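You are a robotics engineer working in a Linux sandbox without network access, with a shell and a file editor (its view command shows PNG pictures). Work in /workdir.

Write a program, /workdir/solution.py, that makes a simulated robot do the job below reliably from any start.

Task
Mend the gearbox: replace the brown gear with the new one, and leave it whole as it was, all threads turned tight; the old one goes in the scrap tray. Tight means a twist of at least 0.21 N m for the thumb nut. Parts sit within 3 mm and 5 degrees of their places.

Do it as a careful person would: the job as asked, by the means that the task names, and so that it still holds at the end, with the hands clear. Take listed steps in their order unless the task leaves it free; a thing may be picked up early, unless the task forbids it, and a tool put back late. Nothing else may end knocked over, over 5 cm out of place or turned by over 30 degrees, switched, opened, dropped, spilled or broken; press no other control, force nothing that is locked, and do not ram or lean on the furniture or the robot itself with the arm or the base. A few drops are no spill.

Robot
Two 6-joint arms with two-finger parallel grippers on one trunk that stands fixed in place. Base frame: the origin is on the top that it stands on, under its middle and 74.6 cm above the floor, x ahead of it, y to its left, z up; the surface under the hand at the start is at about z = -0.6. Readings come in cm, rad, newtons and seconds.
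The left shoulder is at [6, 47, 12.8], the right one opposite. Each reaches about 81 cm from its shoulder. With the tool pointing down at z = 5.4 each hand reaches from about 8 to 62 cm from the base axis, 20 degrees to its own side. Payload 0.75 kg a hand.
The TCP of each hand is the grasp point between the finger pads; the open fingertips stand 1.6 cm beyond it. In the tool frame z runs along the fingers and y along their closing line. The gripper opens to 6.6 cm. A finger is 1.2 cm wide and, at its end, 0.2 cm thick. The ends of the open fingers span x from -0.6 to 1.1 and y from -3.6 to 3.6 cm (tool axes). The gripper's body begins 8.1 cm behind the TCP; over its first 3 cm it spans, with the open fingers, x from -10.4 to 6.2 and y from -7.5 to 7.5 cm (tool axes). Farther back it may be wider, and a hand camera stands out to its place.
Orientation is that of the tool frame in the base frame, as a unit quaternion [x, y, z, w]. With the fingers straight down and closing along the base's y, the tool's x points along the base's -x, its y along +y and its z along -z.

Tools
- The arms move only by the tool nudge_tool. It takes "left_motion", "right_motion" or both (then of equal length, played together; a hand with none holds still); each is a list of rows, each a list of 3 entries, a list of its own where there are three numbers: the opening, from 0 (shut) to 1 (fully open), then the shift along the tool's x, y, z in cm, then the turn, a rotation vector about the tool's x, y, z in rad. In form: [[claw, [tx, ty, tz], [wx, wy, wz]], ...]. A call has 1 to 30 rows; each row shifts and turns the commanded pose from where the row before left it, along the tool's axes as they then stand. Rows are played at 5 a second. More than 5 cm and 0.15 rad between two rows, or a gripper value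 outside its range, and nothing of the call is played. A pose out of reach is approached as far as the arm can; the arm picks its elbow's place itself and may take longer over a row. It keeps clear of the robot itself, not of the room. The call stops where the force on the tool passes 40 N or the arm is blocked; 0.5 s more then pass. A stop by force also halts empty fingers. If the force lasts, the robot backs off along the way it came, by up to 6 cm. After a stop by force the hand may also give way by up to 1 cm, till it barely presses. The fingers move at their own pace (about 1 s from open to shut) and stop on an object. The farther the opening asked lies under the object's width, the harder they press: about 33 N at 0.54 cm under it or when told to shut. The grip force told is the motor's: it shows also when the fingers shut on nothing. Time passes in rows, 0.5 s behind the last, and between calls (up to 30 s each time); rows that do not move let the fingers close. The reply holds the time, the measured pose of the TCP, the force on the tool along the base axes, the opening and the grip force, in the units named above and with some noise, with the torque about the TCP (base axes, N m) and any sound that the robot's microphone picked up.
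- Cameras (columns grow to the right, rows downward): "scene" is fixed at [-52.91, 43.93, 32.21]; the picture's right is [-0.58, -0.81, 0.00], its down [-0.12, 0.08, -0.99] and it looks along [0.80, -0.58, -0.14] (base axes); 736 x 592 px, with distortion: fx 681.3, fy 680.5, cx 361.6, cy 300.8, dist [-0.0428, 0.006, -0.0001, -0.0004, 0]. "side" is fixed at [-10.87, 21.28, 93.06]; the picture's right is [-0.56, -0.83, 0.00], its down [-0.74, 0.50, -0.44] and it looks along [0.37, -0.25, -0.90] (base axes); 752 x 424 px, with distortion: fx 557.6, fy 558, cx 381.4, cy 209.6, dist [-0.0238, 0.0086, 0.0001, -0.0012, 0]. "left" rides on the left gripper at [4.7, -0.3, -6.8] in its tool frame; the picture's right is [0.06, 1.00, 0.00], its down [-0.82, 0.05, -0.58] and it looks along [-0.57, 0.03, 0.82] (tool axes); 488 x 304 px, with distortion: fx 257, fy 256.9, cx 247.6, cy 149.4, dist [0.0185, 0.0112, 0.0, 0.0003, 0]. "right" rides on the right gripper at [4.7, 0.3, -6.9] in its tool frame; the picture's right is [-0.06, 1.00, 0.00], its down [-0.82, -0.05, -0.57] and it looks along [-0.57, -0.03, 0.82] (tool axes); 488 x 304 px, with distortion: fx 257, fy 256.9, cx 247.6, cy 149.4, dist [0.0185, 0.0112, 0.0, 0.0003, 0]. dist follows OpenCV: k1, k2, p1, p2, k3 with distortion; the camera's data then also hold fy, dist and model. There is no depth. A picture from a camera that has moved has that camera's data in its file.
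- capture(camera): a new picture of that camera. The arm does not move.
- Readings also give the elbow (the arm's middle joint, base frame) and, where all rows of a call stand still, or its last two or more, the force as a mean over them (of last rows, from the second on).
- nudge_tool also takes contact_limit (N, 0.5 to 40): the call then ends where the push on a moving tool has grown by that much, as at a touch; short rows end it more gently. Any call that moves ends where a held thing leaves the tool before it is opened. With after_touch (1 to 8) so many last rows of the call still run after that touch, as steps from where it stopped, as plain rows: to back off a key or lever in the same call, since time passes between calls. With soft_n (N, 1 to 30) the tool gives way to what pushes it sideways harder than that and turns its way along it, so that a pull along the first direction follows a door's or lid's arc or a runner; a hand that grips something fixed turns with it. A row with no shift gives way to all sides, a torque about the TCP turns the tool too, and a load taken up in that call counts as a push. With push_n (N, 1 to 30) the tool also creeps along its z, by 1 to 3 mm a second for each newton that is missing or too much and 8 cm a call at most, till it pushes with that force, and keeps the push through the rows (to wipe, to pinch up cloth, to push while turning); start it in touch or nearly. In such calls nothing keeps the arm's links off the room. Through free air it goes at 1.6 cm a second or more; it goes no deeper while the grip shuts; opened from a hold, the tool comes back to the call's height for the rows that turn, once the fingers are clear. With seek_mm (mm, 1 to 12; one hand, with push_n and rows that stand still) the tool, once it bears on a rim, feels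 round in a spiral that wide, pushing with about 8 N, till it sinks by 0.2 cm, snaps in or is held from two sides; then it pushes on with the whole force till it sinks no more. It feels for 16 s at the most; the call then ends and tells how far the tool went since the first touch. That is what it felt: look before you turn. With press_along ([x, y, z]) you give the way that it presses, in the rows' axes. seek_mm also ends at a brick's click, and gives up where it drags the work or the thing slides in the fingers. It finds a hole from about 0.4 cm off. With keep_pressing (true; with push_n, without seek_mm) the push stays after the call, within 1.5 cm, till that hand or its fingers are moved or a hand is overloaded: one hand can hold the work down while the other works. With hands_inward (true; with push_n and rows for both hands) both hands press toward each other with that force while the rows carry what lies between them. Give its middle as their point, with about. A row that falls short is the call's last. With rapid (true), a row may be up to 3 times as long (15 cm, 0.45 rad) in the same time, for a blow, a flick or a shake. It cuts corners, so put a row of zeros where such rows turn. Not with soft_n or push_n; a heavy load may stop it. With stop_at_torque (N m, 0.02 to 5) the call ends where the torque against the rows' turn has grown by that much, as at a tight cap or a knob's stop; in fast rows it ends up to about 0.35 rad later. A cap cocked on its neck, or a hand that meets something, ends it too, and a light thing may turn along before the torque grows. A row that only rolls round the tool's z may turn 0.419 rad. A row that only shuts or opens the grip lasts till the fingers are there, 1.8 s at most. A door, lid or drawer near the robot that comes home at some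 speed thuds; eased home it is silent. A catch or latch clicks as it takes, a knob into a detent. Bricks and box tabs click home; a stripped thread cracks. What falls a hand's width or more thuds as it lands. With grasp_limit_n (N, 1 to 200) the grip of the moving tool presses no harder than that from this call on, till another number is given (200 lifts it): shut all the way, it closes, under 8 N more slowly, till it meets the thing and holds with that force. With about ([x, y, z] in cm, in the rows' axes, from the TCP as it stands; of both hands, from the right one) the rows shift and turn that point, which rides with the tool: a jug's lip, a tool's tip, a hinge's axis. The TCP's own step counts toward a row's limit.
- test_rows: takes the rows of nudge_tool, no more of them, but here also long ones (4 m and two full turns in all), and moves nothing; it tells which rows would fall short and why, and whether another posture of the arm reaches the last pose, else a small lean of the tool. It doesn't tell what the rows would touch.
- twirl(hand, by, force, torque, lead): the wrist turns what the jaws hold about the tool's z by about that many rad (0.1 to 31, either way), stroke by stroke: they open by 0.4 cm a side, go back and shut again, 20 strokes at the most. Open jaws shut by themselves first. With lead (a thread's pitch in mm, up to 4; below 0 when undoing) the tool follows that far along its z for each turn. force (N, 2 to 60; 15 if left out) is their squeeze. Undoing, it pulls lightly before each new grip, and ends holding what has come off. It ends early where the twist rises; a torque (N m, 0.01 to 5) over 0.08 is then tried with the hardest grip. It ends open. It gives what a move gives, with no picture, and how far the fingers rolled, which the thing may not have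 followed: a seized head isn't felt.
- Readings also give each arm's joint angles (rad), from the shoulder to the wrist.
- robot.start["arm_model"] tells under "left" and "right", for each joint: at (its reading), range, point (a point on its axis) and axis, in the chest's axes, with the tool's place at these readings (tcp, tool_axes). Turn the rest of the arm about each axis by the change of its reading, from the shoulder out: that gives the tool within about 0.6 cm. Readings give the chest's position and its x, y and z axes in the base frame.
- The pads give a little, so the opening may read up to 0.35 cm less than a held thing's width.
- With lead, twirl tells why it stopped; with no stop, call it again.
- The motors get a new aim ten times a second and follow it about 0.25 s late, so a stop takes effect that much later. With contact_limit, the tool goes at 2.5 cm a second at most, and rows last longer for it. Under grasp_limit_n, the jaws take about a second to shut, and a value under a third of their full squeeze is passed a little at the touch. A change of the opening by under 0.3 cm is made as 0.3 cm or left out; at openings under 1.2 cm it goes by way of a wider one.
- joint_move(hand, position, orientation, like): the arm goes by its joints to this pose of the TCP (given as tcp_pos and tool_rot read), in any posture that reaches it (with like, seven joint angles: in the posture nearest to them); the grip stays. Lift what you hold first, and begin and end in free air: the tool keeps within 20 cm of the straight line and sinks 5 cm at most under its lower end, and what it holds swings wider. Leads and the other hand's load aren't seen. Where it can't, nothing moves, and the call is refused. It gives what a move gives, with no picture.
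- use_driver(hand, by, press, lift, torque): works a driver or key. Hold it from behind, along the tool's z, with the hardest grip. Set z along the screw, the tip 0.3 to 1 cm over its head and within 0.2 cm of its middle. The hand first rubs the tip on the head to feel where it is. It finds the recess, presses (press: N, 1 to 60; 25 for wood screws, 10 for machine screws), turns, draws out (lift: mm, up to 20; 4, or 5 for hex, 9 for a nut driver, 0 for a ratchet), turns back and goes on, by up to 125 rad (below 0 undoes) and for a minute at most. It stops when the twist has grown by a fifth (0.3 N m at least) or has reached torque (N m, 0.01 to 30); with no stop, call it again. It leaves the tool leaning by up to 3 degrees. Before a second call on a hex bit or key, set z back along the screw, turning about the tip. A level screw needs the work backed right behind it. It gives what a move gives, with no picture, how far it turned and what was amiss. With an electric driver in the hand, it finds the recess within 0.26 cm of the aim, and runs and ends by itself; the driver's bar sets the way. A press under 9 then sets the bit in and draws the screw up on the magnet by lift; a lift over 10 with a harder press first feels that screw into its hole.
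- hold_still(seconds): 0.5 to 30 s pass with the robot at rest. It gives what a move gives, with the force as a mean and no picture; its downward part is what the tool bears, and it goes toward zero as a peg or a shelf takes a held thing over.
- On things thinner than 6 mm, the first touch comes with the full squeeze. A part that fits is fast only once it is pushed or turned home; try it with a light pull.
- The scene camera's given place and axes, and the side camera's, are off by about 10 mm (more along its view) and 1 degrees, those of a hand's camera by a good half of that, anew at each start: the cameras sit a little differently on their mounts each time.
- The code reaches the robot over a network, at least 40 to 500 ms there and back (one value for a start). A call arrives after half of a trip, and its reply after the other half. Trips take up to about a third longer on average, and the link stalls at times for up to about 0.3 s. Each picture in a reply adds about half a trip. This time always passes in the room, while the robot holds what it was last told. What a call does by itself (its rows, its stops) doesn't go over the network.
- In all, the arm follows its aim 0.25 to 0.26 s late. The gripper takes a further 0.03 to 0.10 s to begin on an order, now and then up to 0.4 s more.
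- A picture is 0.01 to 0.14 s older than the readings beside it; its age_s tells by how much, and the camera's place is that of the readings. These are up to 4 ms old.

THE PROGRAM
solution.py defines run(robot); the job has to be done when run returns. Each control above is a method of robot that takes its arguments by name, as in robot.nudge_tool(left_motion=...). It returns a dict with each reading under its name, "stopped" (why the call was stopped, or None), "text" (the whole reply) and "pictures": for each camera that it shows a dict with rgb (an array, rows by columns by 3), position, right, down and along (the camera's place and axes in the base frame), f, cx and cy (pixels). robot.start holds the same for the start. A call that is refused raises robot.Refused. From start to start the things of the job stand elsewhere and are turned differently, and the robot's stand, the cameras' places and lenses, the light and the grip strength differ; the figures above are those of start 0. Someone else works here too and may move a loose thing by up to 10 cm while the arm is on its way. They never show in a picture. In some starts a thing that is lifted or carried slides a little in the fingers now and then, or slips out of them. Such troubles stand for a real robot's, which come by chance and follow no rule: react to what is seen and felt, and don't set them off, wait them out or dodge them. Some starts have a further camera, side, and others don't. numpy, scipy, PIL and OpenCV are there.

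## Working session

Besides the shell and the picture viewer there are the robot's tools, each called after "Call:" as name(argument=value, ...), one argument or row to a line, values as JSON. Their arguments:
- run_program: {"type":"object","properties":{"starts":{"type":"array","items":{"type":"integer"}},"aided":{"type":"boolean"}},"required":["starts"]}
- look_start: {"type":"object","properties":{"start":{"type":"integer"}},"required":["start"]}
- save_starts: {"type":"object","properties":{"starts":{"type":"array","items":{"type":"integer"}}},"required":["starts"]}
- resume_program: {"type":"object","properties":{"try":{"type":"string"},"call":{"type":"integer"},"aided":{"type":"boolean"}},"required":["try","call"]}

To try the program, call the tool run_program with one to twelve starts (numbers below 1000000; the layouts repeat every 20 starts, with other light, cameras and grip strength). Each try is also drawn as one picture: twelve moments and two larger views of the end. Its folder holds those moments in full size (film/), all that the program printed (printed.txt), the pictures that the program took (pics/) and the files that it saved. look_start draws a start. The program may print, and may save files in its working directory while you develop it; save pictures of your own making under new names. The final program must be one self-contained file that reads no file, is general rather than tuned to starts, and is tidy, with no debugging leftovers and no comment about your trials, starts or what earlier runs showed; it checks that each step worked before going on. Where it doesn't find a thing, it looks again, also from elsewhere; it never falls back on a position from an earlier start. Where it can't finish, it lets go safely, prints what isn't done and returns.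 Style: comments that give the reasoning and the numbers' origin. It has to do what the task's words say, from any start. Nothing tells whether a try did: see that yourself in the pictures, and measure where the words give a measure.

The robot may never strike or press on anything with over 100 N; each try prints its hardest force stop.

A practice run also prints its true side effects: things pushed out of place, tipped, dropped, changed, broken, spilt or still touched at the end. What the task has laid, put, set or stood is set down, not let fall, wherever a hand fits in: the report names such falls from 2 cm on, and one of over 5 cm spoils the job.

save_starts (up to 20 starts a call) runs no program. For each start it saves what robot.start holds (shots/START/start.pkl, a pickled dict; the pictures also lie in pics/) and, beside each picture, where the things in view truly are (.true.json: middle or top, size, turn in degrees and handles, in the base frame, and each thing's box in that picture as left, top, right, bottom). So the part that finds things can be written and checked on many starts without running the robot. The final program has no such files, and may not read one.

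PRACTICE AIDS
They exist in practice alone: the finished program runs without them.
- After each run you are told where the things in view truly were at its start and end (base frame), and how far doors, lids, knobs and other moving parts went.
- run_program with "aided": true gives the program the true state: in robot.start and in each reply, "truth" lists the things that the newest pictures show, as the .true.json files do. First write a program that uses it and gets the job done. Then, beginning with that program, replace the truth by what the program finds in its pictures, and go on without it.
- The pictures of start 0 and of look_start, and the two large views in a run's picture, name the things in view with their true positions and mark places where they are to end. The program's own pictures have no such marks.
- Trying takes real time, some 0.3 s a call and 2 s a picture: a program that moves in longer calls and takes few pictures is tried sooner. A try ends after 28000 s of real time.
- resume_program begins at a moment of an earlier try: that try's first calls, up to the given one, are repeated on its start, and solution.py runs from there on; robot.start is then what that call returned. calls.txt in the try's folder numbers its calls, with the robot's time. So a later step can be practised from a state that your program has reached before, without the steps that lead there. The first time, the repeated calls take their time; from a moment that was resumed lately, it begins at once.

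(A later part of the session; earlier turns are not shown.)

```bash
cd /workdir/dev; ls src; wc -l src/*; cat build.py; cat src/10_math.py src/20_shape.py src/25_parts.py
```

```text
10_math.py
20_shape.py
25_parts.py
30_view.py
35_fit.py
40_arm.py
50_cell.py
55_find.py
60_moves.py
70_hands.py
80_job.py
   77 src/10_math.py
  105 src/20_shape.py
  128 src/25_parts.py
  204 src/30_view.py
   32 src/35_fit.py
  233 src/40_arm.py
  185 src/50_cell.py
  110 src/55_find.py
  214 src/60_moves.py
  273 src/70_hands.py
  210 src/80_job.py
 1771 total
import sys,glob,re
"""build.py final | build.py dev [experiment.py]"""
src='\n\n'.join(open(f).read() for f in sorted(glob.glob('/workdir/dev/src/[0-9]*.py')))
if sys.argv[1]=='final':
    src=''.join(l for l in src.splitlines(True) if '#DBG' not in l)
else:
    src+='\n\n'+open('/workdir/dev/dbg.py').read()
    if len(sys.argv)>2: src+='\n\n'+open(sys.argv[2]).read()
    src+='''
_run=run
def run(robot):
    try: _run(dbg_start(robot))
    finally: _flush()
'''
open('/workdir/solution.py','w').write(src);compile(src,'solution.py','exec')
import copy

import cv2
import numpy as np
from scipy import ndimage
from scipy.spatial.transform import Rotation

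# ----------------------------------------------------------------------------
# Poses are 4 x 4 matrices. Lengths are in cm, angles in rad.
# ----------------------------------------------------------------------------

DEG = np.pi / 180
DOWN = np.diag([-1.0, 1.0, -1.0, 1.0])  # fingers down, closing along y
inv = np.linalg.inv
norm = np.linalg.norm


def pose(position=(0, 0, 0), turn=(0, 0, 0)):
    """A pose from a position and a rotation vector."""
    result = np.eye(4)
    result[:3, :3] = cv2.Rodrigues(np.array(turn, float))[0]
    result[:3, 3] = position
    return result


def upright(x=0.0, y=0.0, z=0.0, yaw=0.0):
    return pose((x, y, z), (0, 0, yaw))


def turn_of(frame):
    return Rotation.from_matrix(frame[:3, :3]).as_rotvec()


def yaw_of(frame):
    """Heading, read off the y axis so that it also serves a downward tool."""
    return np.arctan2(-frame[0, 1], frame[1, 1])


def tilt_of(frame):
    return np.arccos(np.clip(frame[2, 2], -1, 1))


def gap(goal, now):
    """The shift and the turn, along the outer axes, from one pose to another."""
    return np.r_[goal[:3, 3] - now[:3, 3], turn_of(goal[:3, :3] @ now[:3, :3].T)]


def nudged(frame, step):
    """The reverse of gap."""
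    result = pose(turn=step[3:]) @ frame
    result[:3, 3] = frame[:3, 3] + step[:3]
    return result


def raised(frame, by):
    return upright(z=by) @ frame


def carry(frame, points):
    return np.asarray(points, float) @ frame[:3, :3].T + frame[:3, 3]


def wrap(angle, period=2 * np.pi):
    return (angle + period / 2) % period - period / 2


def unit(vectors):
    return vectors / np.maximum(norm(vectors, axis=-1, keepdims=True), 1e-9)


def levelled(frame):
    return upright(*frame[:3, 3], yaw_of(frame))


def lattice(*axes):
    """All combinations of the given coordinates, one point to a row."""
    return np.stack(np.meshgrid(*axes, indexing="ij"), -1).reshape(-1, len(axes))
# ----------------------------------------------------------------------------
# Shapes: unions of convex solids, whose outlines are matched to the pictures.
# ----------------------------------------------------------------------------

TABLE, BLUE, RED, YELLOW, BROWN, WHITE, STEEL, BLACK, HOLE, FINGER, SHEEN, UNSURE = range(12)

# Typical RGB of each material in a hand camera, with the table's grey as 1.
COLOURS = np.array([
    (1.0, 1.0, 1.0), (0.42, 0.75, 1.02), (1.65, 0.45, 0.43), (1.55, 1.35, 0.3),
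    (0.95, 0.62, 0.33), (1.8, 1.8, 1.7), (1.6, 1.6, 1.6), (0.42, 0.42, 0.42),
    (0.15, 0.15, 0.15), (0.25, 0.25, 0.25), (0.52, 0.52, 0.52), (1.0, 1.0, 1.0)])


def lathe(material, profile, x=0.0, y=0.0, sides=24):
    """A round solid from its (radius, height) profile, bottom first."""
    angles = np.arange(sides) * 2 * np.pi / sides
    return material, np.array([
        np.c_[x + r * np.cos(angles), y + r * np.sin(angles), np.full(sides, z)]
        for r, z in profile])


def rod(material, radius, low, high, x=0.0, y=0.0, sides=16):
    return lathe(material, [(radius, low), (radius, high)], x, y, sides)


def prism(material, corners, low, high):
    return material, np.array([np.c_[corners, np.full(len(corners), z)] for z in (low, high)])


def block(material, half_x, half_y, low, high, x=0.0, y=0.0, bevel=0.0):
    """A box; a bevel stands in for its rounded top and bottom edges."""
    signs = np.array([(1, 1), (-1, 1), (-1, -1), (1, -1)])
    levels = [(0, low), (0, high)]
    if bevel:
        levels = [(bevel, low), (0, low + bevel), (0, high - bevel), (bevel, high)]
    return material, np.array([
        np.c_[signs * (half_x - inset, half_y - inset) + (x, y), np.full(4, z)]
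        for inset, z in levels])


def hole(radius, height, x=0.0):
    """A bore's mouth, as a dark film on the face."""
    return rod(HOLE, radius, height - 0.004, height + 0.004, x)


class Shape:
    """Convex solids, each given as a material and a stack of vertex rings."""

    def __init__(self, solids):
        vertices, planes, edges, self.first_face = [], [], [], []
        for number, (_, rings) in enumerate(solids):
            levels, sides = rings.shape[:2]
            v0, f0 = len(vertices), len(planes)
            self.first_face.append(f0)
            vertices.extend(rings.reshape(-1, 3))
            middle = rings.mean((0, 1))
            faces = [rings[0], rings[-1]]
            for level in range(levels):
                for side in range(sides):
                    after, before = (side + 1) % sides, (side - 1) % sides
                    here, wall = v0 + level * sides, f0 + 2 + level * sides
                    below = wall - sides + side if level else f0
                    above = wall + side if level < levels - 1 else f0 + 1
                    edges.append((here + side, here + after, below, above, number))
                    if level < levels - 1:
                        faces.append(np.r_[rings[level, [side, after]],
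                                           rings[level + 1, [after, side]]])
                        edges.append((here + side, here + sides + side, wall + before, above, number))
            for face in faces:
                centre = face.mean(0)
                normal = unit(np.cross(face - centre, np.roll(face, -1, 0) - centre).sum(0))
                normal *= np.sign(normal @ (centre - middle))
                planes.append(np.r_[normal, normal @ centre])
        self.vertices, self.planes, self.edges = map(np.array, (vertices, planes, edges))
        self.materials = np.array([material for material, _ in solids])
        self.middles = np.array([rings.mean((0, 1)) for _, rings in solids])
        self.low, self.high = self.vertices.min(0), self.vertices.max(0)

    def outline(self, eye):
        """The edges between a face turned to the eye and one turned away."""
        front = self.planes[:, :3] @ eye > self.planes[:, 3]
        return self.edges[front[self.edges[:, 2]] != front[self.edges[:, 3]]]

    def cast(self, eye, rays):
        """For each ray the depth of its first hit (inf for none) and the solid hit."""
        depth, solid = np.full(len(rays), np.inf), np.zeros(len(rays), int)
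        with np.errstate(divide="ignore", invalid="ignore"):
            a, b = (self.low - eye) / rays, (self.high - eye) / rays
            near = np.minimum(a, b).max(1) < np.maximum(a, b).min(1)
            if near.any():
                slope = (self.planes[:, :3] @ rays[near].T).astype(np.float32)
                reach = (self.planes[:, 3] - self.planes[:, :3] @ eye).astype(np.float32)[:, None] / slope
                enter = np.maximum.reduceat(np.where(slope < 0, reach, -np.inf), self.first_face)
                leave = np.minimum.reduceat(np.where(slope >= 0, reach, np.inf), self.first_face)
                enter[(enter > leave) | (leave < 0)] = np.inf
                depth[near], solid[near] = enter.min(0), enter.argmin(0)
        return depth, solid

    def distance(self, points):
        """How far outside the points lie, at least."""
        rough = np.maximum(self.low - points, points - self.high).max(1)
        if rough.min() > 5:
            return rough
        outside = self.planes[:, :3] @ points.T - self.planes[:, 3:]
        return np.maximum.reduceat(outside, self.first_face).min(0)
# ----------------------------------------------------------------------------
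# The parts, as measured in close pictures. The work frame is the gearbox's:
# on the table under the bar's middle, x from the wheel's end to the other.
# A part's own frame is in the middle of its foot.
# ----------------------------------------------------------------------------

STUD_X, PINION_X, GEAR_X, LARGE_X = 10.8, -5.5, -1.45, 4.6
GEAR_Z, BAR_Z, NUT_Z, WHEEL_Z = 1.4, 3.95, 4.95, 5.2  # the seats
PIN_TOP, STUD_TOP, SQUARE_TOP = 4.7, 5.95, 6.7
PINION_TEETH, GEAR_TEETH, LARGE_TEETH = 12, 20, 28
NUT_REST = 5.7  # where a loose nut lies on its stud's chamfer
PITCH = 0.125  # of the studs' M8 thread
TRAY_FLOOR = 0.4


def gear_solids(material, teeth, hub=1.1, phase=0.0):
    radius = teeth * 0.25 / 2  # module 2.5 mm
    tooth = [(radius - 0.35, -0.25, 0), (radius + 0.218, -0.073, 0),
             (radius + 0.218, 0.073, 0), (radius - 0.35, 0.25, 0)]
    return [rod(material, radius - 0.285, 0, 1.2, sides=teeth), rod(material, hub, 1, 2.4, sides=24)] + [
        prism(material, carry(upright(yaw=2 * np.pi * (k + phase) / teeth), tooth)[:, :2], 0, 1.2)
        for k in range(teeth)]


def finger(side, mask=False):
    """A finger in the tool's frame when shut: its dark pad and its lighter front face.

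    As a mask it is whole and a millimetre stouter, to cover all that it may hide.
    """
    signs = np.array([(-1, -1, 0), (1, -1, 0), (1, 1, 0), (-1, 1, 0)])
    wedge = np.array([[(-0.123, -0.01, 1.465), (0.86, -0.01, 1.465), (0.86, 0.144, 1.465), (-0.123, 0.144, 1.465)],
                      [(-2.539, 0.633, -5), (2.146, 0.633, -5), (2.236, 2.849, -5), (-2.539, 2.849, -5)]])
    solids = [(UNSURE, [signs * (1.85, 0.75, 0) + (0.05, 1.35, -3.1), signs * (2.95, 1.2, 0) + (0.35, 1.9, -5.3)])]
    if mask:
        solids += [(UNSURE, wedge + 0.1 * (signs + (0, 0, 1)))]
    else:
        solids += [(FINGER, wedge[:, [0, 1, 1, 0]] + (signs + 1) * (0, 0.002, 0)),
                   (SHEEN, wedge[:, [1, 1, 2, 2]] + (signs - 1) * (0.002, -0.002, 0))]
    return Shape([(material, np.multiply(rings, (1, side, 1))) for material, rings in solids])


def hand_points(opening):
    """Balls (x, y, z, radius) round a hand's corners, in the tool's frame."""
    half = opening / 2
    right = [(x, half + y, z, radius) for xs, ys, z, radius in (
        ((-0.15, 0.9), (0.1,), 1.45, 0.1), ((-0.7, 1.2), (0.1, 0.75), 0, 0.2),
        ((-1.5, 1.6), (0.3, 1.6), -2, 0.3), ((-2.7, 2.8), (0.6, 2.9), -5, 0.5)) for x in xs for y in ys]
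    right += [(x, y, z, 0.8) for xs, ys, zs in (
        ((-2.6, 2.6), (1.5, 4.5, 7.5), (-8.1, -11)),  # the rail
        ((3.5, 6.2), (1.2,), (-6.5, -9)),  # the camera
        ((-7, -10.4), (2.2,), (-10, -14)),  # the bracket opposite
        ((-3, 3), (3,), (-20,))) for x in xs for y in ys for z in zs]  # the wrist
    return np.r_[right, np.multiply(right, (1, -1, 1, 1))]


FINGERS = [finger(-1), finger(1)]
FINGER_MASKS = [finger(-1, True), finger(1, True)]
TIP = 1.5  # from the TCP to the fingertips
PAD = 0.33  # the middle of the fingertips along the tool's x

# In the base frame: the leaning mast, as wide as the controller keeps clear of it,
# and the arms' feet.
STAND = Shape(
    [rod(UNSURE, 5.2, -1, 5.5), (UNSURE, rod(UNSURE, 4.7, 0, 45)[1] + [[(0, 0, 0)], [(-15, 0, 0)]])]
    + [block(UNSURE, 16.5, 10.7, -1, 2.0, 1, y) for y in (-47, 47)]
    + [block(UNSURE, 14.0, 7.0, 0, 16.0, -1, y) for y in (-47, 47)])
# From the middle of its lower edge; it leans back by 27 degrees, taken as 22 here.
LEAFLET = Shape([(UNSURE, np.array([block(UNSURE, 23, 10.0, 0, 0, y=9.5)[1][0],
                                    block(UNSURE, 23, 2.5, 27, 27, y=13)[1][0]]))])
PLATE = Shape(
    [block(BLUE, 12.98, 4.79, 0, 1.0, bevel=0.1), block(BLUE, 15.18, 1.17, 0, 0.35)]
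    + [rod(UNSURE, 0.6, 0.3, 0.65, x) for x in (-14.1, 14.1)]
    + [rod(UNSURE, 0.87, 1, BAR_Z, x) for x in (-STUD_X, STUD_X)]
    + [lathe(STEEL, [(0.4, BAR_Z), (0.4, STUD_TOP - 0.13), (0.3, STUD_TOP)], x) for x in (-STUD_X, STUD_X)]
    + [rod(UNSURE, 0.4, 1, PIN_TOP, x) for x in (GEAR_X, LARGE_X)]
    + [rod(UNSURE, 0.7, 1, GEAR_Z, GEAR_X)])
BAR = Shape([block(STEEL, 12.2, 1.295, 0, 1.0, bevel=0.04), hole(0.76, 1.0, PINION_X)]
            + [hole(0.464, 1.0, x) for x in (-STUD_X, GEAR_X, LARGE_X, STUD_X)])
NUT = Shape([rod(BLACK, 1.495, 0.47, 1.7, sides=12), rod(BLACK, 0.9, 0, 0.6), hole(0.42, 1.7)])
WHEEL = Shape([lathe(RED, [(2.34, 1.645), (2.595, 1.9), (2.595, 2.5), (2.34, 2.757)], sides=40),
               block(RED, 1.25, 1.25, 0, 2.0),
               lathe(BLACK, [(0.695, 2.7), (0.695, 5.0), (0.495, 5.21)], 1.7)])
OLD_GEAR = Shape(gear_solids(BROWN, GEAR_TEETH))
NEW_GEAR = Shape(gear_solids(YELLOW, GEAR_TEETH))
LARGE_GEAR = Shape(gear_solids(WHITE, LARGE_TEETH, phase=0.5))
PINION = Shape(gear_solids(YELLOW, PINION_TEETH, 1.0, 0.5) + [rod(UNSURE, 0.72, 2.4, SQUARE_TOP - GEAR_Z)])
TRAY = Shape([block(UNSURE, 6.5, 0.15, 0, 2.5, y=y) for y in (-4.85, 4.85)]
             + [block(UNSURE, 0.15, 5.0, 0, 2.5, x=x) for x in (-6.35, 6.35)]
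             + [block(TABLE, 6.4, 4.9, 0, TRAY_FLOOR)])


class Part:
    """A thing and where it is believed to be: in the work frame, or in a hand."""

    def __init__(self, name, shape, period, seat=None, entry=0.0, grip_height=0.0, grip_width=0.0):
        self.name, self.shape = name, shape
        self.period = period  # the turn after which it looks the same
        self.toothed = len(shape.materials) > PINION_TEETH
        line = np.linspace(shape.low, shape.high, 25)[:, 0]
        points = np.r_[shape.vertices, lattice(line, shape.high[1] * np.array((-1, 1)), (0,))]
        points = points[shape.distance(points) < 0.05]
        self.skin = points[np.unique(points.round(), axis=0, return_index=True)[1]]  # a centimetre apart
        self.seat = seat  # its pose in the whole gearbox
        self.entry = entry  # the height of the top of what it is put over
        self.grip_height, self.grip_width = grip_height, grip_width  # for the fingertips
        self.local, self.holder = seat, None

    @property
    def place(self):
        return self.holder.tool @ self.local if self.holder else self.local

    @place.setter
    def place(self, frame):
        self.local = inv(self.holder.tool) @ frame if self.holder else frame

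    def pass_to(self, holder):
        frame = self.place
        if self.holder:
            self.holder.load = None
        if holder:
            holder.load = self
        self.holder = holder
        self.place = frame

    def near_seat(self, height):
        """Whether it is on its pin, less than this far above its seat."""
        shift = self.place[:3, 3] - self.seat[:3, 3]
        return norm(shift[:2]) < 0.4 and -0.4 < shift[2] < height
```

```bash
cd /workdir/dev; cat src/80_job.py
```

```text
# ----------------------------------------------------------------------------
# The job
# ----------------------------------------------------------------------------

class Job(Fitter):
    """Decides which hand brings each part where, and tries again after trouble."""

    def turns_for(self, part):
        if part is self.bar:
            return [0, np.pi]
        return (np.arange(8) + 0.5 * (part in self.nuts)) * np.pi / 4

    def easiest(self, arm, part, *places):
        """The least strain of one grip on a part at all these places, and its turn."""
        return min((sum(self.strain(arm, part, place, turn) for place in places), turn)
                   for turn in self.turns_for(part))

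    def best_heading(self, arm, target, period):
        """Of the targets that are as good as this one, the easiest for the present grip."""
        part = arm.load
        turn = yaw_of(arm.tool) - yaw_of(part.place)
        return min((target @ upright(yaw=yaw) for yaw in np.arange(0, 2 * np.pi - 0.01, period)),
                   key=lambda place: self.strain(arm, part, place, turn)
                   + 0.1 * abs(wrap(yaw_of(place) - yaw_of(part.place))))

    def free_spot(self, part, arms, turn):
        """A bare place on the table near the part, where all these arms can handle it."""
        marks = np.arange(-40.0, 41)
        spots = lattice(marks, marks, (0,))
        space = np.min([self.clearance(spots + (0, 0, height), [part]) for height in (0.2, 1.0, 2.2)], 0)
        outer = carry(self.work, spots)
        space = np.minimum(space, outer[:, 0] + 2)  # the table may end just behind the mast
        reaches = {arm: norm((outer - arm.chain.points[0])[:, :2], axis=1) for arm in self.arms}
        farthest = np.max([reaches[arm] for arm in arms], 0)
        costs = norm((spots - part.place[:3, 3])[:, :2], axis=1) + 2 * np.maximum(farthest - 48, 0)
        # The narrow strip that both arms reach is kept for passing parts across.
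        shared = np.clip(58 - np.max(list(reaches.values()), 0), 0, 6) * 3 * (len(arms) == 1)
        half_length, half_width = part.shape.high[:2]
        options = []
        for yaw in np.arange(-90, 91, 15) * DEG if part is self.bar else (0,):
            line = np.linspace(-1, 1, 13)[:, None] * (half_length - half_width) * (np.cos(yaw), np.sin(yaw))
            under = (spots[:, None, :2] + line - marks[0]).transpose(2, 0, 1)
            gaps, blocks = (ndimage.map_coordinates(values.reshape(len(marks), -1), under, order=1)
                            for values in (space - half_width, shared))
            total = costs + 6 * np.maximum(4 - gaps.min(1), 0) + blocks.max(1) + 3 * abs(yaw)
            options += [(total[k], *spots[k], yaw) for k in np.flatnonzero((gaps.min(1) > 1.2) & (farthest < 55))]
        for _, *spot in sorted(options)[:400:4]:
            place = upright(*spot)
            if part is self.bar and self.strain(arms[0], part, place, turn) > 3:
                continue
            if all(self.easiest(arm, part, place)[0] < 3 for arm in arms):
                return place
        raise Trouble("there is no free spot for the %s" % part.name)

    def plan(self, part, target):
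        """The arm and grip for a part, and the arms that must reach a stop on the table, if any."""
        source, options, givers = self.resting(part), [], []
        for arm in self.arms:
            strain, turn = self.easiest(arm, part, source)
            options.append((strain + 100 * (target is not None), turn, arm, target is None))
            if target is not None:
                giving = self.easiest(arm, part, target)[0]
                givers.append((giving, arm))
                # A gear or nut fits at any heading, so its two ends do not depend on each other.
                both = (strain + giving, turn) if part.period < 1 else self.easiest(arm, part, source, target)
                options.append((*both, arm, True))
        strain, turn, arm, direct = min(options, key=lambda option: option[0])
        giving, giver = min(givers, key=lambda option: option[0], default=(0, arm))
        dbg("plan", part.name, arm.side, strain, turn / DEG, direct)  #DBG
        if strain + giving == np.inf:
            raise Trouble("no hand reaches the %s or its place" % part.name)
        return arm, turn, [] if direct and target is not None else [arm] + [giver] * (giver is not arm)

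    def put_aside(self, arm, spot):
        self.set_down(arm, spot if arm.load is self.bar else self.best_heading(arm, spot, np.pi / 6))

    def pick_up(self, arm, part, turn):
        if part in self.nuts and part.near_seat(1.0):
            self.unscrew(arm, part)
        else:
            self.take(arm, part, turn)
        self.lift(arm)

    def fetch(self, part, target):
        """Get a part into a hand that reaches the target, by way of the table if need be."""
        for _ in range(3):
            arm, turn, stop = self.plan(part, target)
            spot = self.free_spot(part, stop, turn) if stop else None
            self.pick_up(arm, part, turn)
            if not stop:
                return arm
            self.put_aside(arm, spot)
        raise Trouble("the %s cannot be passed across" % part.name)

    def remove(self, part):
        if self.clearance(carry(part.place, [(0, 0, 0)]), [part]).min() > 3:
            return  # an earlier attempt has left it on the table
        arm, turn, stop = self.plan(part, None)
        spot = self.free_spot(part, stop, turn)
        self.pick_up(arm, part, turn)
        self.put_aside(arm, spot)

    def in_tray(self, part):
        return (abs((inv(self.tray.place) @ part.place)[:3, 3]) < (4.5, 3.0, 1.2)).all()

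    def scrap(self, part):
        self.find(self.tray)
        if not self.in_tray(part):
            arm = self.fetch(part, raised(self.tray.place, TRAY_FLOOR))
            self.find(self.tray)  # it may have been moved meanwhile
            self.put_aside(arm, raised(self.tray.place, TRAY_FLOOR))
            self.find(self.tray)
        if not self.in_tray(part):
            raise Trouble("the %s is not in the tray" % part.name)

    def read_teeth(self):
        """See how the pinion and the large gear stand: the new gear and the wheel must match."""
        arm = min(self.arms, key=lambda arm: self.easiest(arm, self.new, self.new.seat)[0])
        for gear in (self.pinion, self.large):
            for heading in (0, 60, -60):
                arm.opening = arm.OPEN
                if (self.go_to_see(arm, gear.seat[:2, 3], 12, heading * DEG - self.state[3])
                        and self.locate(self.look(arm), gear, 0.08, 0.1, 0.01, True, [gear.seat])):
                    break
            else:
                raise Trouble("the %s is not in its place" % gear.name)
        pinion, large = (wrap(yaw_of(gear.place), gear.period) for gear in (self.pinion, self.large))
        phase = np.angle(np.exp(-1j * pinion * PINION_TEETH) + np.exp(-1j * large * LARGE_TEETH))
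        self.new.seat = upright(GEAR_X, 0, GEAR_Z, phase / GEAR_TEETH)
        self.wheel.seat = upright(PINION_X, 0, WHEEL_Z, pinion)

    def refit(self, part):
        if part in (self.new, self.bar):
            self.read_teeth()
        arm = self.fetch(part, part.seat)
        self.fit(arm, self.best_heading(arm, part.seat, part.period))
        if part is self.wheel:
            # Back to how it stood. Swings that die away also centre the shaft in the wheel's play.
            level = upright(*part.place[:3, 3])
            arm.move([level @ upright(yaw=yaw * DEG) @ inv(part.local) for yaw in (7, -6, 5, -4, 3, -2, 0)],
                     turn=2.5 * DEG, free=False)
        self.let_go(arm)
        if not part.near_seat(0.3) or tilt_of(part.place) > 4 * DEG:
            raise Trouble("the %s does not sit in its place" % part.name)

    def tighten(self, nut):
        if nut.near_seat(0.9):
            arm, turn, _ = self.plan(nut, None)
            self.take(arm, nut, turn)
        else:
            arm = self.fetch(nut, nut.seat)
            self.start_thread(arm, nut)
        twist = self.run_down(arm, nut)
        self.let_go(arm)
        if not nut.near_seat(0.3):
            raise Trouble("the thumb nut is tight before it is down")
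        print("thumb nut tightened to %.2f N m" % twist)

    def free_hands(self):
        """Leave a nut on its thread, set anything else down, and rise from the work."""
        for arm in self.arms:
            part = arm.load
            if part and part.near_seat(1.0 if part in self.nuts else 0.35):
                self.let_go(arm)
            elif part:
                spot = self.free_spot(part, [arm], yaw_of(arm.tool) - yaw_of(part.place))
                if self.room(arm, arm.tool, arm.width).min() < 1:
                    self.lift(arm)
                self.put_aside(arm, spot)
            elif arm not in self.away:
                arm.grip(min(arm.width + 1.5, arm.OPEN))
                arm.move(raised(arm.tool, max(13.5 - arm.tool[2, 3], 0)), 0.8)
            arm.opening = arm.OPEN

    def persist(self, step, part):
        """Do a step; after trouble, free the hands, see where the part is and begin it anew."""
        for attempt in range(6):
            try:
                if attempt:
                    checkpoint(self, self, "t%d" % self.robot.n)  #DBG
                    self.free_hands()
                    self.find(part)
                return step(part)
            except Trouble as trouble:
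                dbg("TROUBLE", trouble, true_of(part))  #DBG
                print("trying again:", trouble)
        raise Trouble("too much trouble with the %s" % part.name)

    def mend(self):
        steps = [(self.remove, part) for part in (self.wheel, *self.nuts, self.bar)]
        steps += [(self.scrap, self.old), (self.refit, self.new), (self.refit, self.bar)]
        steps += [(self.tighten, nut) for nut in self.nuts[::-1]] + [(self.refit, self.wheel)]
        steps = steps[getattr(self, "done", 0):]  #DBG
        for step, part in steps:
            checkpoint(self, self, "s%d" % getattr(self, "done", 0))  #DBG
            dbg("STEP", step.__name__, part.name)  #DBG
            self.persist(step, part)
            self.done = getattr(self, "done", 0) + 1  #DBG


def run(robot):
    job = Job(robot)
    try:
        job.survey()
        job.mend()
        print("done")
    except Trouble as trouble:
        print("not done:", trouble)
    for arm in job.arms:
        job.withdraw(arm)
```

```bash
cd /workdir/dev; cat src/70_hands.py
```

```text
# ----------------------------------------------------------------------------
# Taking, setting down, fitting and screwing
# ----------------------------------------------------------------------------

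class Fitter(Scout):
    """The steps in which a hand touches something."""

    # The task asks for 0.21 N m and the reading is good to about 0.05; the fingers
    # slip round a nut at about 0.6.
    TIGHT, TIGHT_ENOUGH = 0.36, 0.27

    @staticmethod
    def grasp(part, place, turn):
        """The tool's pose for holding a part at a place, turned against it."""
        return place @ upright(z=part.grip_height + TIP, yaw=turn) @ DOWN @ upright(-PAD)

    @staticmethod
    def opening_for(part):
        return min(part.grip_width + 1.8, Arm.OPEN)

    @staticmethod
    def lift_for(part, place):
        """How far a part has to rise from a place to be free."""
        on_pin = norm((place - part.seat)[:2, 3]) < 1
        return max(part.entry - place[2, 3], 0) + 1.7 if on_pin else 2.5

    def strain(self, arm, part, place, turn):
        """How awkward it is to hold a part at a place like this; infinite if it can't be done."""
        tool = self.grasp(part, place, turn)
        postures = [arm.posture(raised(tool, self.lift_for(part, place) + 1.5))]
        postures.append(None if postures[0] is None else arm.posture(tool))
        if postures[1] is None:
            return np.inf
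        room = self.room(arm, postures[1], self.opening_for(part), [part], loaded=False)
        if room.min() < 0:
            return np.inf
        cramped = np.maximum(3 * hand_points(0)[:, 3] - room, 0).max()
        stretched = max(1.0 - postures[0][2], 0) + max(abs(postures[1][5]) - 2.5, 0)
        # The camera should face the plate's middle, whose outline guides the hand.
        facing = -tool[:2, 0] @ unit((0.1, 0) - place[:2, 3]) * min(norm(place[:2, 3]) / 5, 1)
        across = tool[1, 0] ** 2 * (norm(place[:2, 3]) < 5)
        return cramped + 3 * stretched + 0.4 * (1 - facing + across)

    def resting(self, part):
        """A part's pose without the small tilts that are only errors of sight."""
        return levelled(part.place) if tilt_of(part.place) < 5 * DEG else part.place

    def take(self, arm, part, turn):
        """Close the fingers on a part, looking at it on the way down."""
        heading = yaw_of(part.place) + turn
        above = part.shape.high[2] - part.grip_height
        arm.opening = self.opening_for(part)
        self.go(arm, raised(self.grasp(part, self.resting(part), turn), above + 2.5))
        if not self.locate(self.look(arm), part, 0.5, 0.25, 0.03, any_yaw=part.period < 1):
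            raise Trouble("the %s is not where it was" % part.name)
        if part in (self.old, self.new):
            turn = heading - yaw_of(part.place)
        for height, within in ((2.2, 0.15), (0, 0.08)):
            goal = raised(self.grasp(part, self.resting(part), turn), height)
            arm.move(goal, 0.5, contact_limit=25)
            arm.settle(goal, within, 0.12 + height / 10, 4)
            if norm((goal - arm.tool)[:3, 3]) > 0.4:
                raise Trouble("the hand does not get to the %s" % part.name)
            if height and not self.locate(self.look(arm), part, 0.2, 0.15, 0.03):
                raise Trouble("the %s is not where it was" % part.name)
        self.shut(arm, part)
        self.check_load(arm)

    def shut(self, arm, part):
        arm.grip(0)
        dbg_state(arm, part, "shut")  #DBG
        if abs(arm.width - part.grip_width) > 0.3:
            raise Trouble("the fingers did not close on the %s" % part.name)
        part.pass_to(arm)

    def check_load(self, arm):
        """See how the part sits in the fingers; it may have slid."""
        part, view = arm.load, self.look(arm)
        if not (self.locate(view, part, 0.15, 0.15, 0.04, need=0.7)
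                or self.locate(view, part, 0.4, 0.5, 0.15, any_yaw=part.period < 1, need=0.5)):
            raise Trouble("the %s does not sit well in the fingers" % part.name)

    def lift(self, arm):
        part = arm.load
        goal = raised(arm.tool, self.lift_for(part, part.place))
        for _ in range(3):
            arm.move(goal, 0.35, contact_limit=25)
            dbg_state(arm, part, "lifted")  #DBG
            if goal[2, 3] - arm.tool[2, 3] < 0.8:
                return
        raise Trouble("the %s does not come free" % part.name)

    def lower(self, arm, target, shakes=0):
        """Press the held part down to its target; gives whether it got there.

        The arm is a spring of about 20 N/cm, so aiming at most 0.7 cm below where the
        part is bounds the push. Where the part sticks, it by turns feels round for
        its pin and is twisted, ever more widely, till teeth or flats find each other.
        """
        part, stalls = arm.load, 0
        for _ in range(30):
            left = part.place[2, 3] - target[2, 3]
            aim = raised(target, max(left - (0.5 if stalls else 0.7), -0.4 if shakes else -0.25))
            if shakes and stalls % 2 and left > 0.3:
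                arm.seek()
            else:
                twist = min(stalls, shakes) * min(0.13 / part.shape.high[0], 3 * DEG)
                way = [aim @ upright(yaw=twist * share) for share in (0, 0.5, -0.5, 1, -1, 0)]
                arm.move([place @ inv(part.local) for place in way], 0.2, turn=twist / 3 + 0.01, free=False)
            dbg_state(arm, part, "lower %d" % stalls)  #DBG
            now = part.place[2, 3] - target[2, 3]
            if now < 0.1 or (now < 0.28 and left - now < 0.1):
                return True
            stalls = stalls + 1 if left - now < 0.2 else 0
            if stalls > max(shakes, 1):
                return not shakes and now < 0.6
        return False

    def let_go(self, arm):
        """Ease the push, open, and leave upward."""
        part = arm.load
        arm.move(raised(arm.tool, 0.06))
        arm.release(self.opening_for(part))
        arm.move(raised(arm.tool, part.shape.high[2] - part.grip_height + 2), 0.8)
        view = self.look(arm)
        if not any(self.locate(view, part, shift, 0.3, 0.04, any_yaw=part.period < 1) for shift in (0.2, 0.6)):
            raise Trouble("the %s did not stay where it was put" % part.name)

    def set_down(self, arm, target):
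        part = arm.load
        self.go(arm, raised(target, 2.0) @ inv(part.local))
        self.check_load(arm)
        arm.move(raised(target, 0.8) @ inv(part.local), 0.4)
        if not self.lower(arm, target):
            raise Trouble("the %s met something on its way down" % part.name)
        self.let_go(arm)

    def line_up(self, arm, target):
        """Bring the held part to just above its pin, to about half a millimetre."""
        part = arm.load
        over = raised(target, part.entry - target[2, 3])
        self.go(arm, raised(over, 1.7) @ inv(part.local))
        for _ in range(2):
            self.check_load(arm)
            arm.settle(raised(over, 0.35) @ inv(part.local), 0.05, 0.2, 5)
        dbg_state(arm, part, "lined up")  #DBG
        if norm((part.place - target)[:2, 3]) > 0.3:
            raise Trouble("the %s does not get over its place" % part.name)

    def fit(self, arm, target):
        part = arm.load
        # The pinion's teeth do not tell if it has turned by a whole one, and its square with it.
        for teeth in (0, 0, 1, -1):
            turned = target @ upright(yaw=teeth * self.pinion.period * (part is self.wheel))
            self.line_up(arm, turned)
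            seated = self.lower(arm, turned, shakes=4)
            self.check_load(arm)
            if seated and part.near_seat(0.35):
                return
            self.lift(arm)
        raise Trouble("the %s does not go home" % part.name)

    def sweep(self, arm, nut):
        """The least and the greatest heading between which a hand can turn a nut.

        Both lie an odd sixteenth of a turn from the nut's axes: there the opening
        reads least and the grip is firmest.
        """
        runs, last = [[]], np.inf
        for heading in yaw_of(nut.place) + (np.arange(16) + 0.5) * np.pi / 4:
            if max(self.strain(arm, nut, nut.seat, heading + more) for more in (-0.15, 0.15)) == np.inf:
                runs.append([])
                continue
            roll = arm.posture(self.grasp(nut, nut.seat, heading))[5]
            if abs(roll - last) > 1.5:  # the wrist's stop lies between
                runs.append([])
            runs[-1].append(heading)
            last = roll
        headings = max(runs, key=len)[:7]
        if len(headings) < 2:
            raise Trouble("there is no room to turn the thumb nut")
        return headings[0], headings[-1]

    def swing(self, arm, nut, first, last, rise=0.0, **options):
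        """Turn the hand round a stud; if it holds the nut, follow the thread."""
        low = nut.place[2, 3] + rise
        high = low + (last - first) / (2 * np.pi) * PITCH * (arm.load is nut)
        count = int(abs(last - first) / 0.1) + 2
        hold = inv(nut.local) if arm.load else self.grasp(nut, np.eye(4), 0)
        way = [upright(*nut.seat[:2, 3], height, heading - yaw_of(hold)) @ hold
               for heading, height in np.linspace((first, low), (last, high), count)]
        stopped = arm.move(way, free=not arm.load, **options)
        if not arm.load:
            arm.settle(way[-1], 0.12, 0.12, 4)
        return stopped

    def regrip(self, arm, nut, first, last):
        arm.release(self.opening_for(nut))
        self.swing(arm, nut, first, last)
        self.shut(arm, nut)

    def pull(self, arm, nut):
        """Whether a nut follows a pull of some 15 N; on its thread it gives 1 mm at most.

        The last bit of thread may let go only as the pull eases, so both are checked.
        """
        tool = arm.tool
        for by, enough in ((0.8, 0.3), (0, 0.17)):
            arm.move(raised(tool, by), 0.25, free=False, rest=2)
            dbg_state(arm, nut, "pull")  #DBG
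            if arm.tool[2, 3] - tool[2, 3] > enough:
                return True
        return False

    def unscrew(self, arm, nut):
        """Ends with the nut in the fingers, off its thread."""
        least, most = self.sweep(arm, nut)
        self.take(arm, nut, least - yaw_of(nut.place))
        for _ in range(int(10 * 2 * np.pi / (most - least))):  # the stud has 8 turns at most
            self.swing(arm, nut, least, most)
            self.check_load(arm)
            if nut.place[2, 3] > NUT_REST - 0.25 and self.pull(arm, nut):
                return
            self.regrip(arm, nut, most, least)
        raise Trouble("the thumb nut does not come off")

    def start_thread(self, arm, nut):
        """Turn the held nut on its stud under a light push, till a pull does not lift it."""
        for attempt in range(4):
            least, most = self.sweep(arm, nut)
            target = nut.seat @ upright(z=NUT_REST - NUT_Z, yaw=most + yaw_of(nut.place) - yaw_of(arm.tool))
            self.line_up(arm, target)
            arm.move(raised(target, -0.2) @ inv(nut.local), 0.2, free=False)
            dbg_state(arm, nut, "on stud")  #DBG
            if attempt or (nut.place[2, 3] > NUT_REST + 0.1 and norm((nut.place - target)[:2, 3]) > 0.09):
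                arm.seek(width=4)
                dbg_state(arm, nut, "sought")  #DBG
            self.swing(arm, nut, most, least, rise=-0.3)
            self.check_load(arm)
            if nut.near_seat(0.95) and not self.pull(arm, nut):
                return
            self.lift(arm)
        raise Trouble("the thumb nut's thread does not take")

    def run_down(self, arm, nut):
        """Turn a started nut down and tighten it; gives the twist that it reached."""
        least, most = self.sweep(arm, nut)
        # The wrist's angle tells on which side of its stop the hand is.
        heading = least + arm.posture(self.grasp(nut, nut.seat, least))[5] - arm.joints[5]
        heading += wrap(yaw_of(arm.tool) - heading)
        # The wrist's own friction shows in the torque; the free turns tell how much.
        friction, twists, gently, turned = [0.1], [0.0], True, 0.0
        while turned < 10 * 2 * np.pi:
            if heading < least + 0.05:
                self.regrip(arm, nut, heading, most)
                self.check_load(arm)
                heading, gently = most, True
            # Once the nut bears, 4 degrees add about 0.06 N m.
            step, before = min(4 * DEG if gently else np.pi / 2, heading - least), yaw_of(arm.tool)
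            stopped = self.swing(arm, nut, heading, heading - step, **({} if gently else {"stop_at_torque": 0.13}))
            step = wrap(before - yaw_of(arm.tool)) if stopped else step
            heading, turned = heading - step, turned + max(step, 0.1)
            twists.append(arm.torque[2] - np.median(friction))
            dbg_state(arm, nut, "twist %.2f" % twists[-1])  #DBG
            gently = stopped or twists[-1] > 0.1
            if step > 0.5 and not gently:
                friction.append(arm.torque[2])
            # Two readings running, so that it is no stray one. A weak grip may slip before
            # TIGHT; then many readings have to show enough.
            enough = [twist for twist in twists if twist > self.TIGHT_ENOUGH]
            if min(twists[-2:]) > self.TIGHT or len(enough) > 12:
                return np.mean(sorted(enough)[-2:])
        raise Trouble("the thumb nut does not get tight")
```

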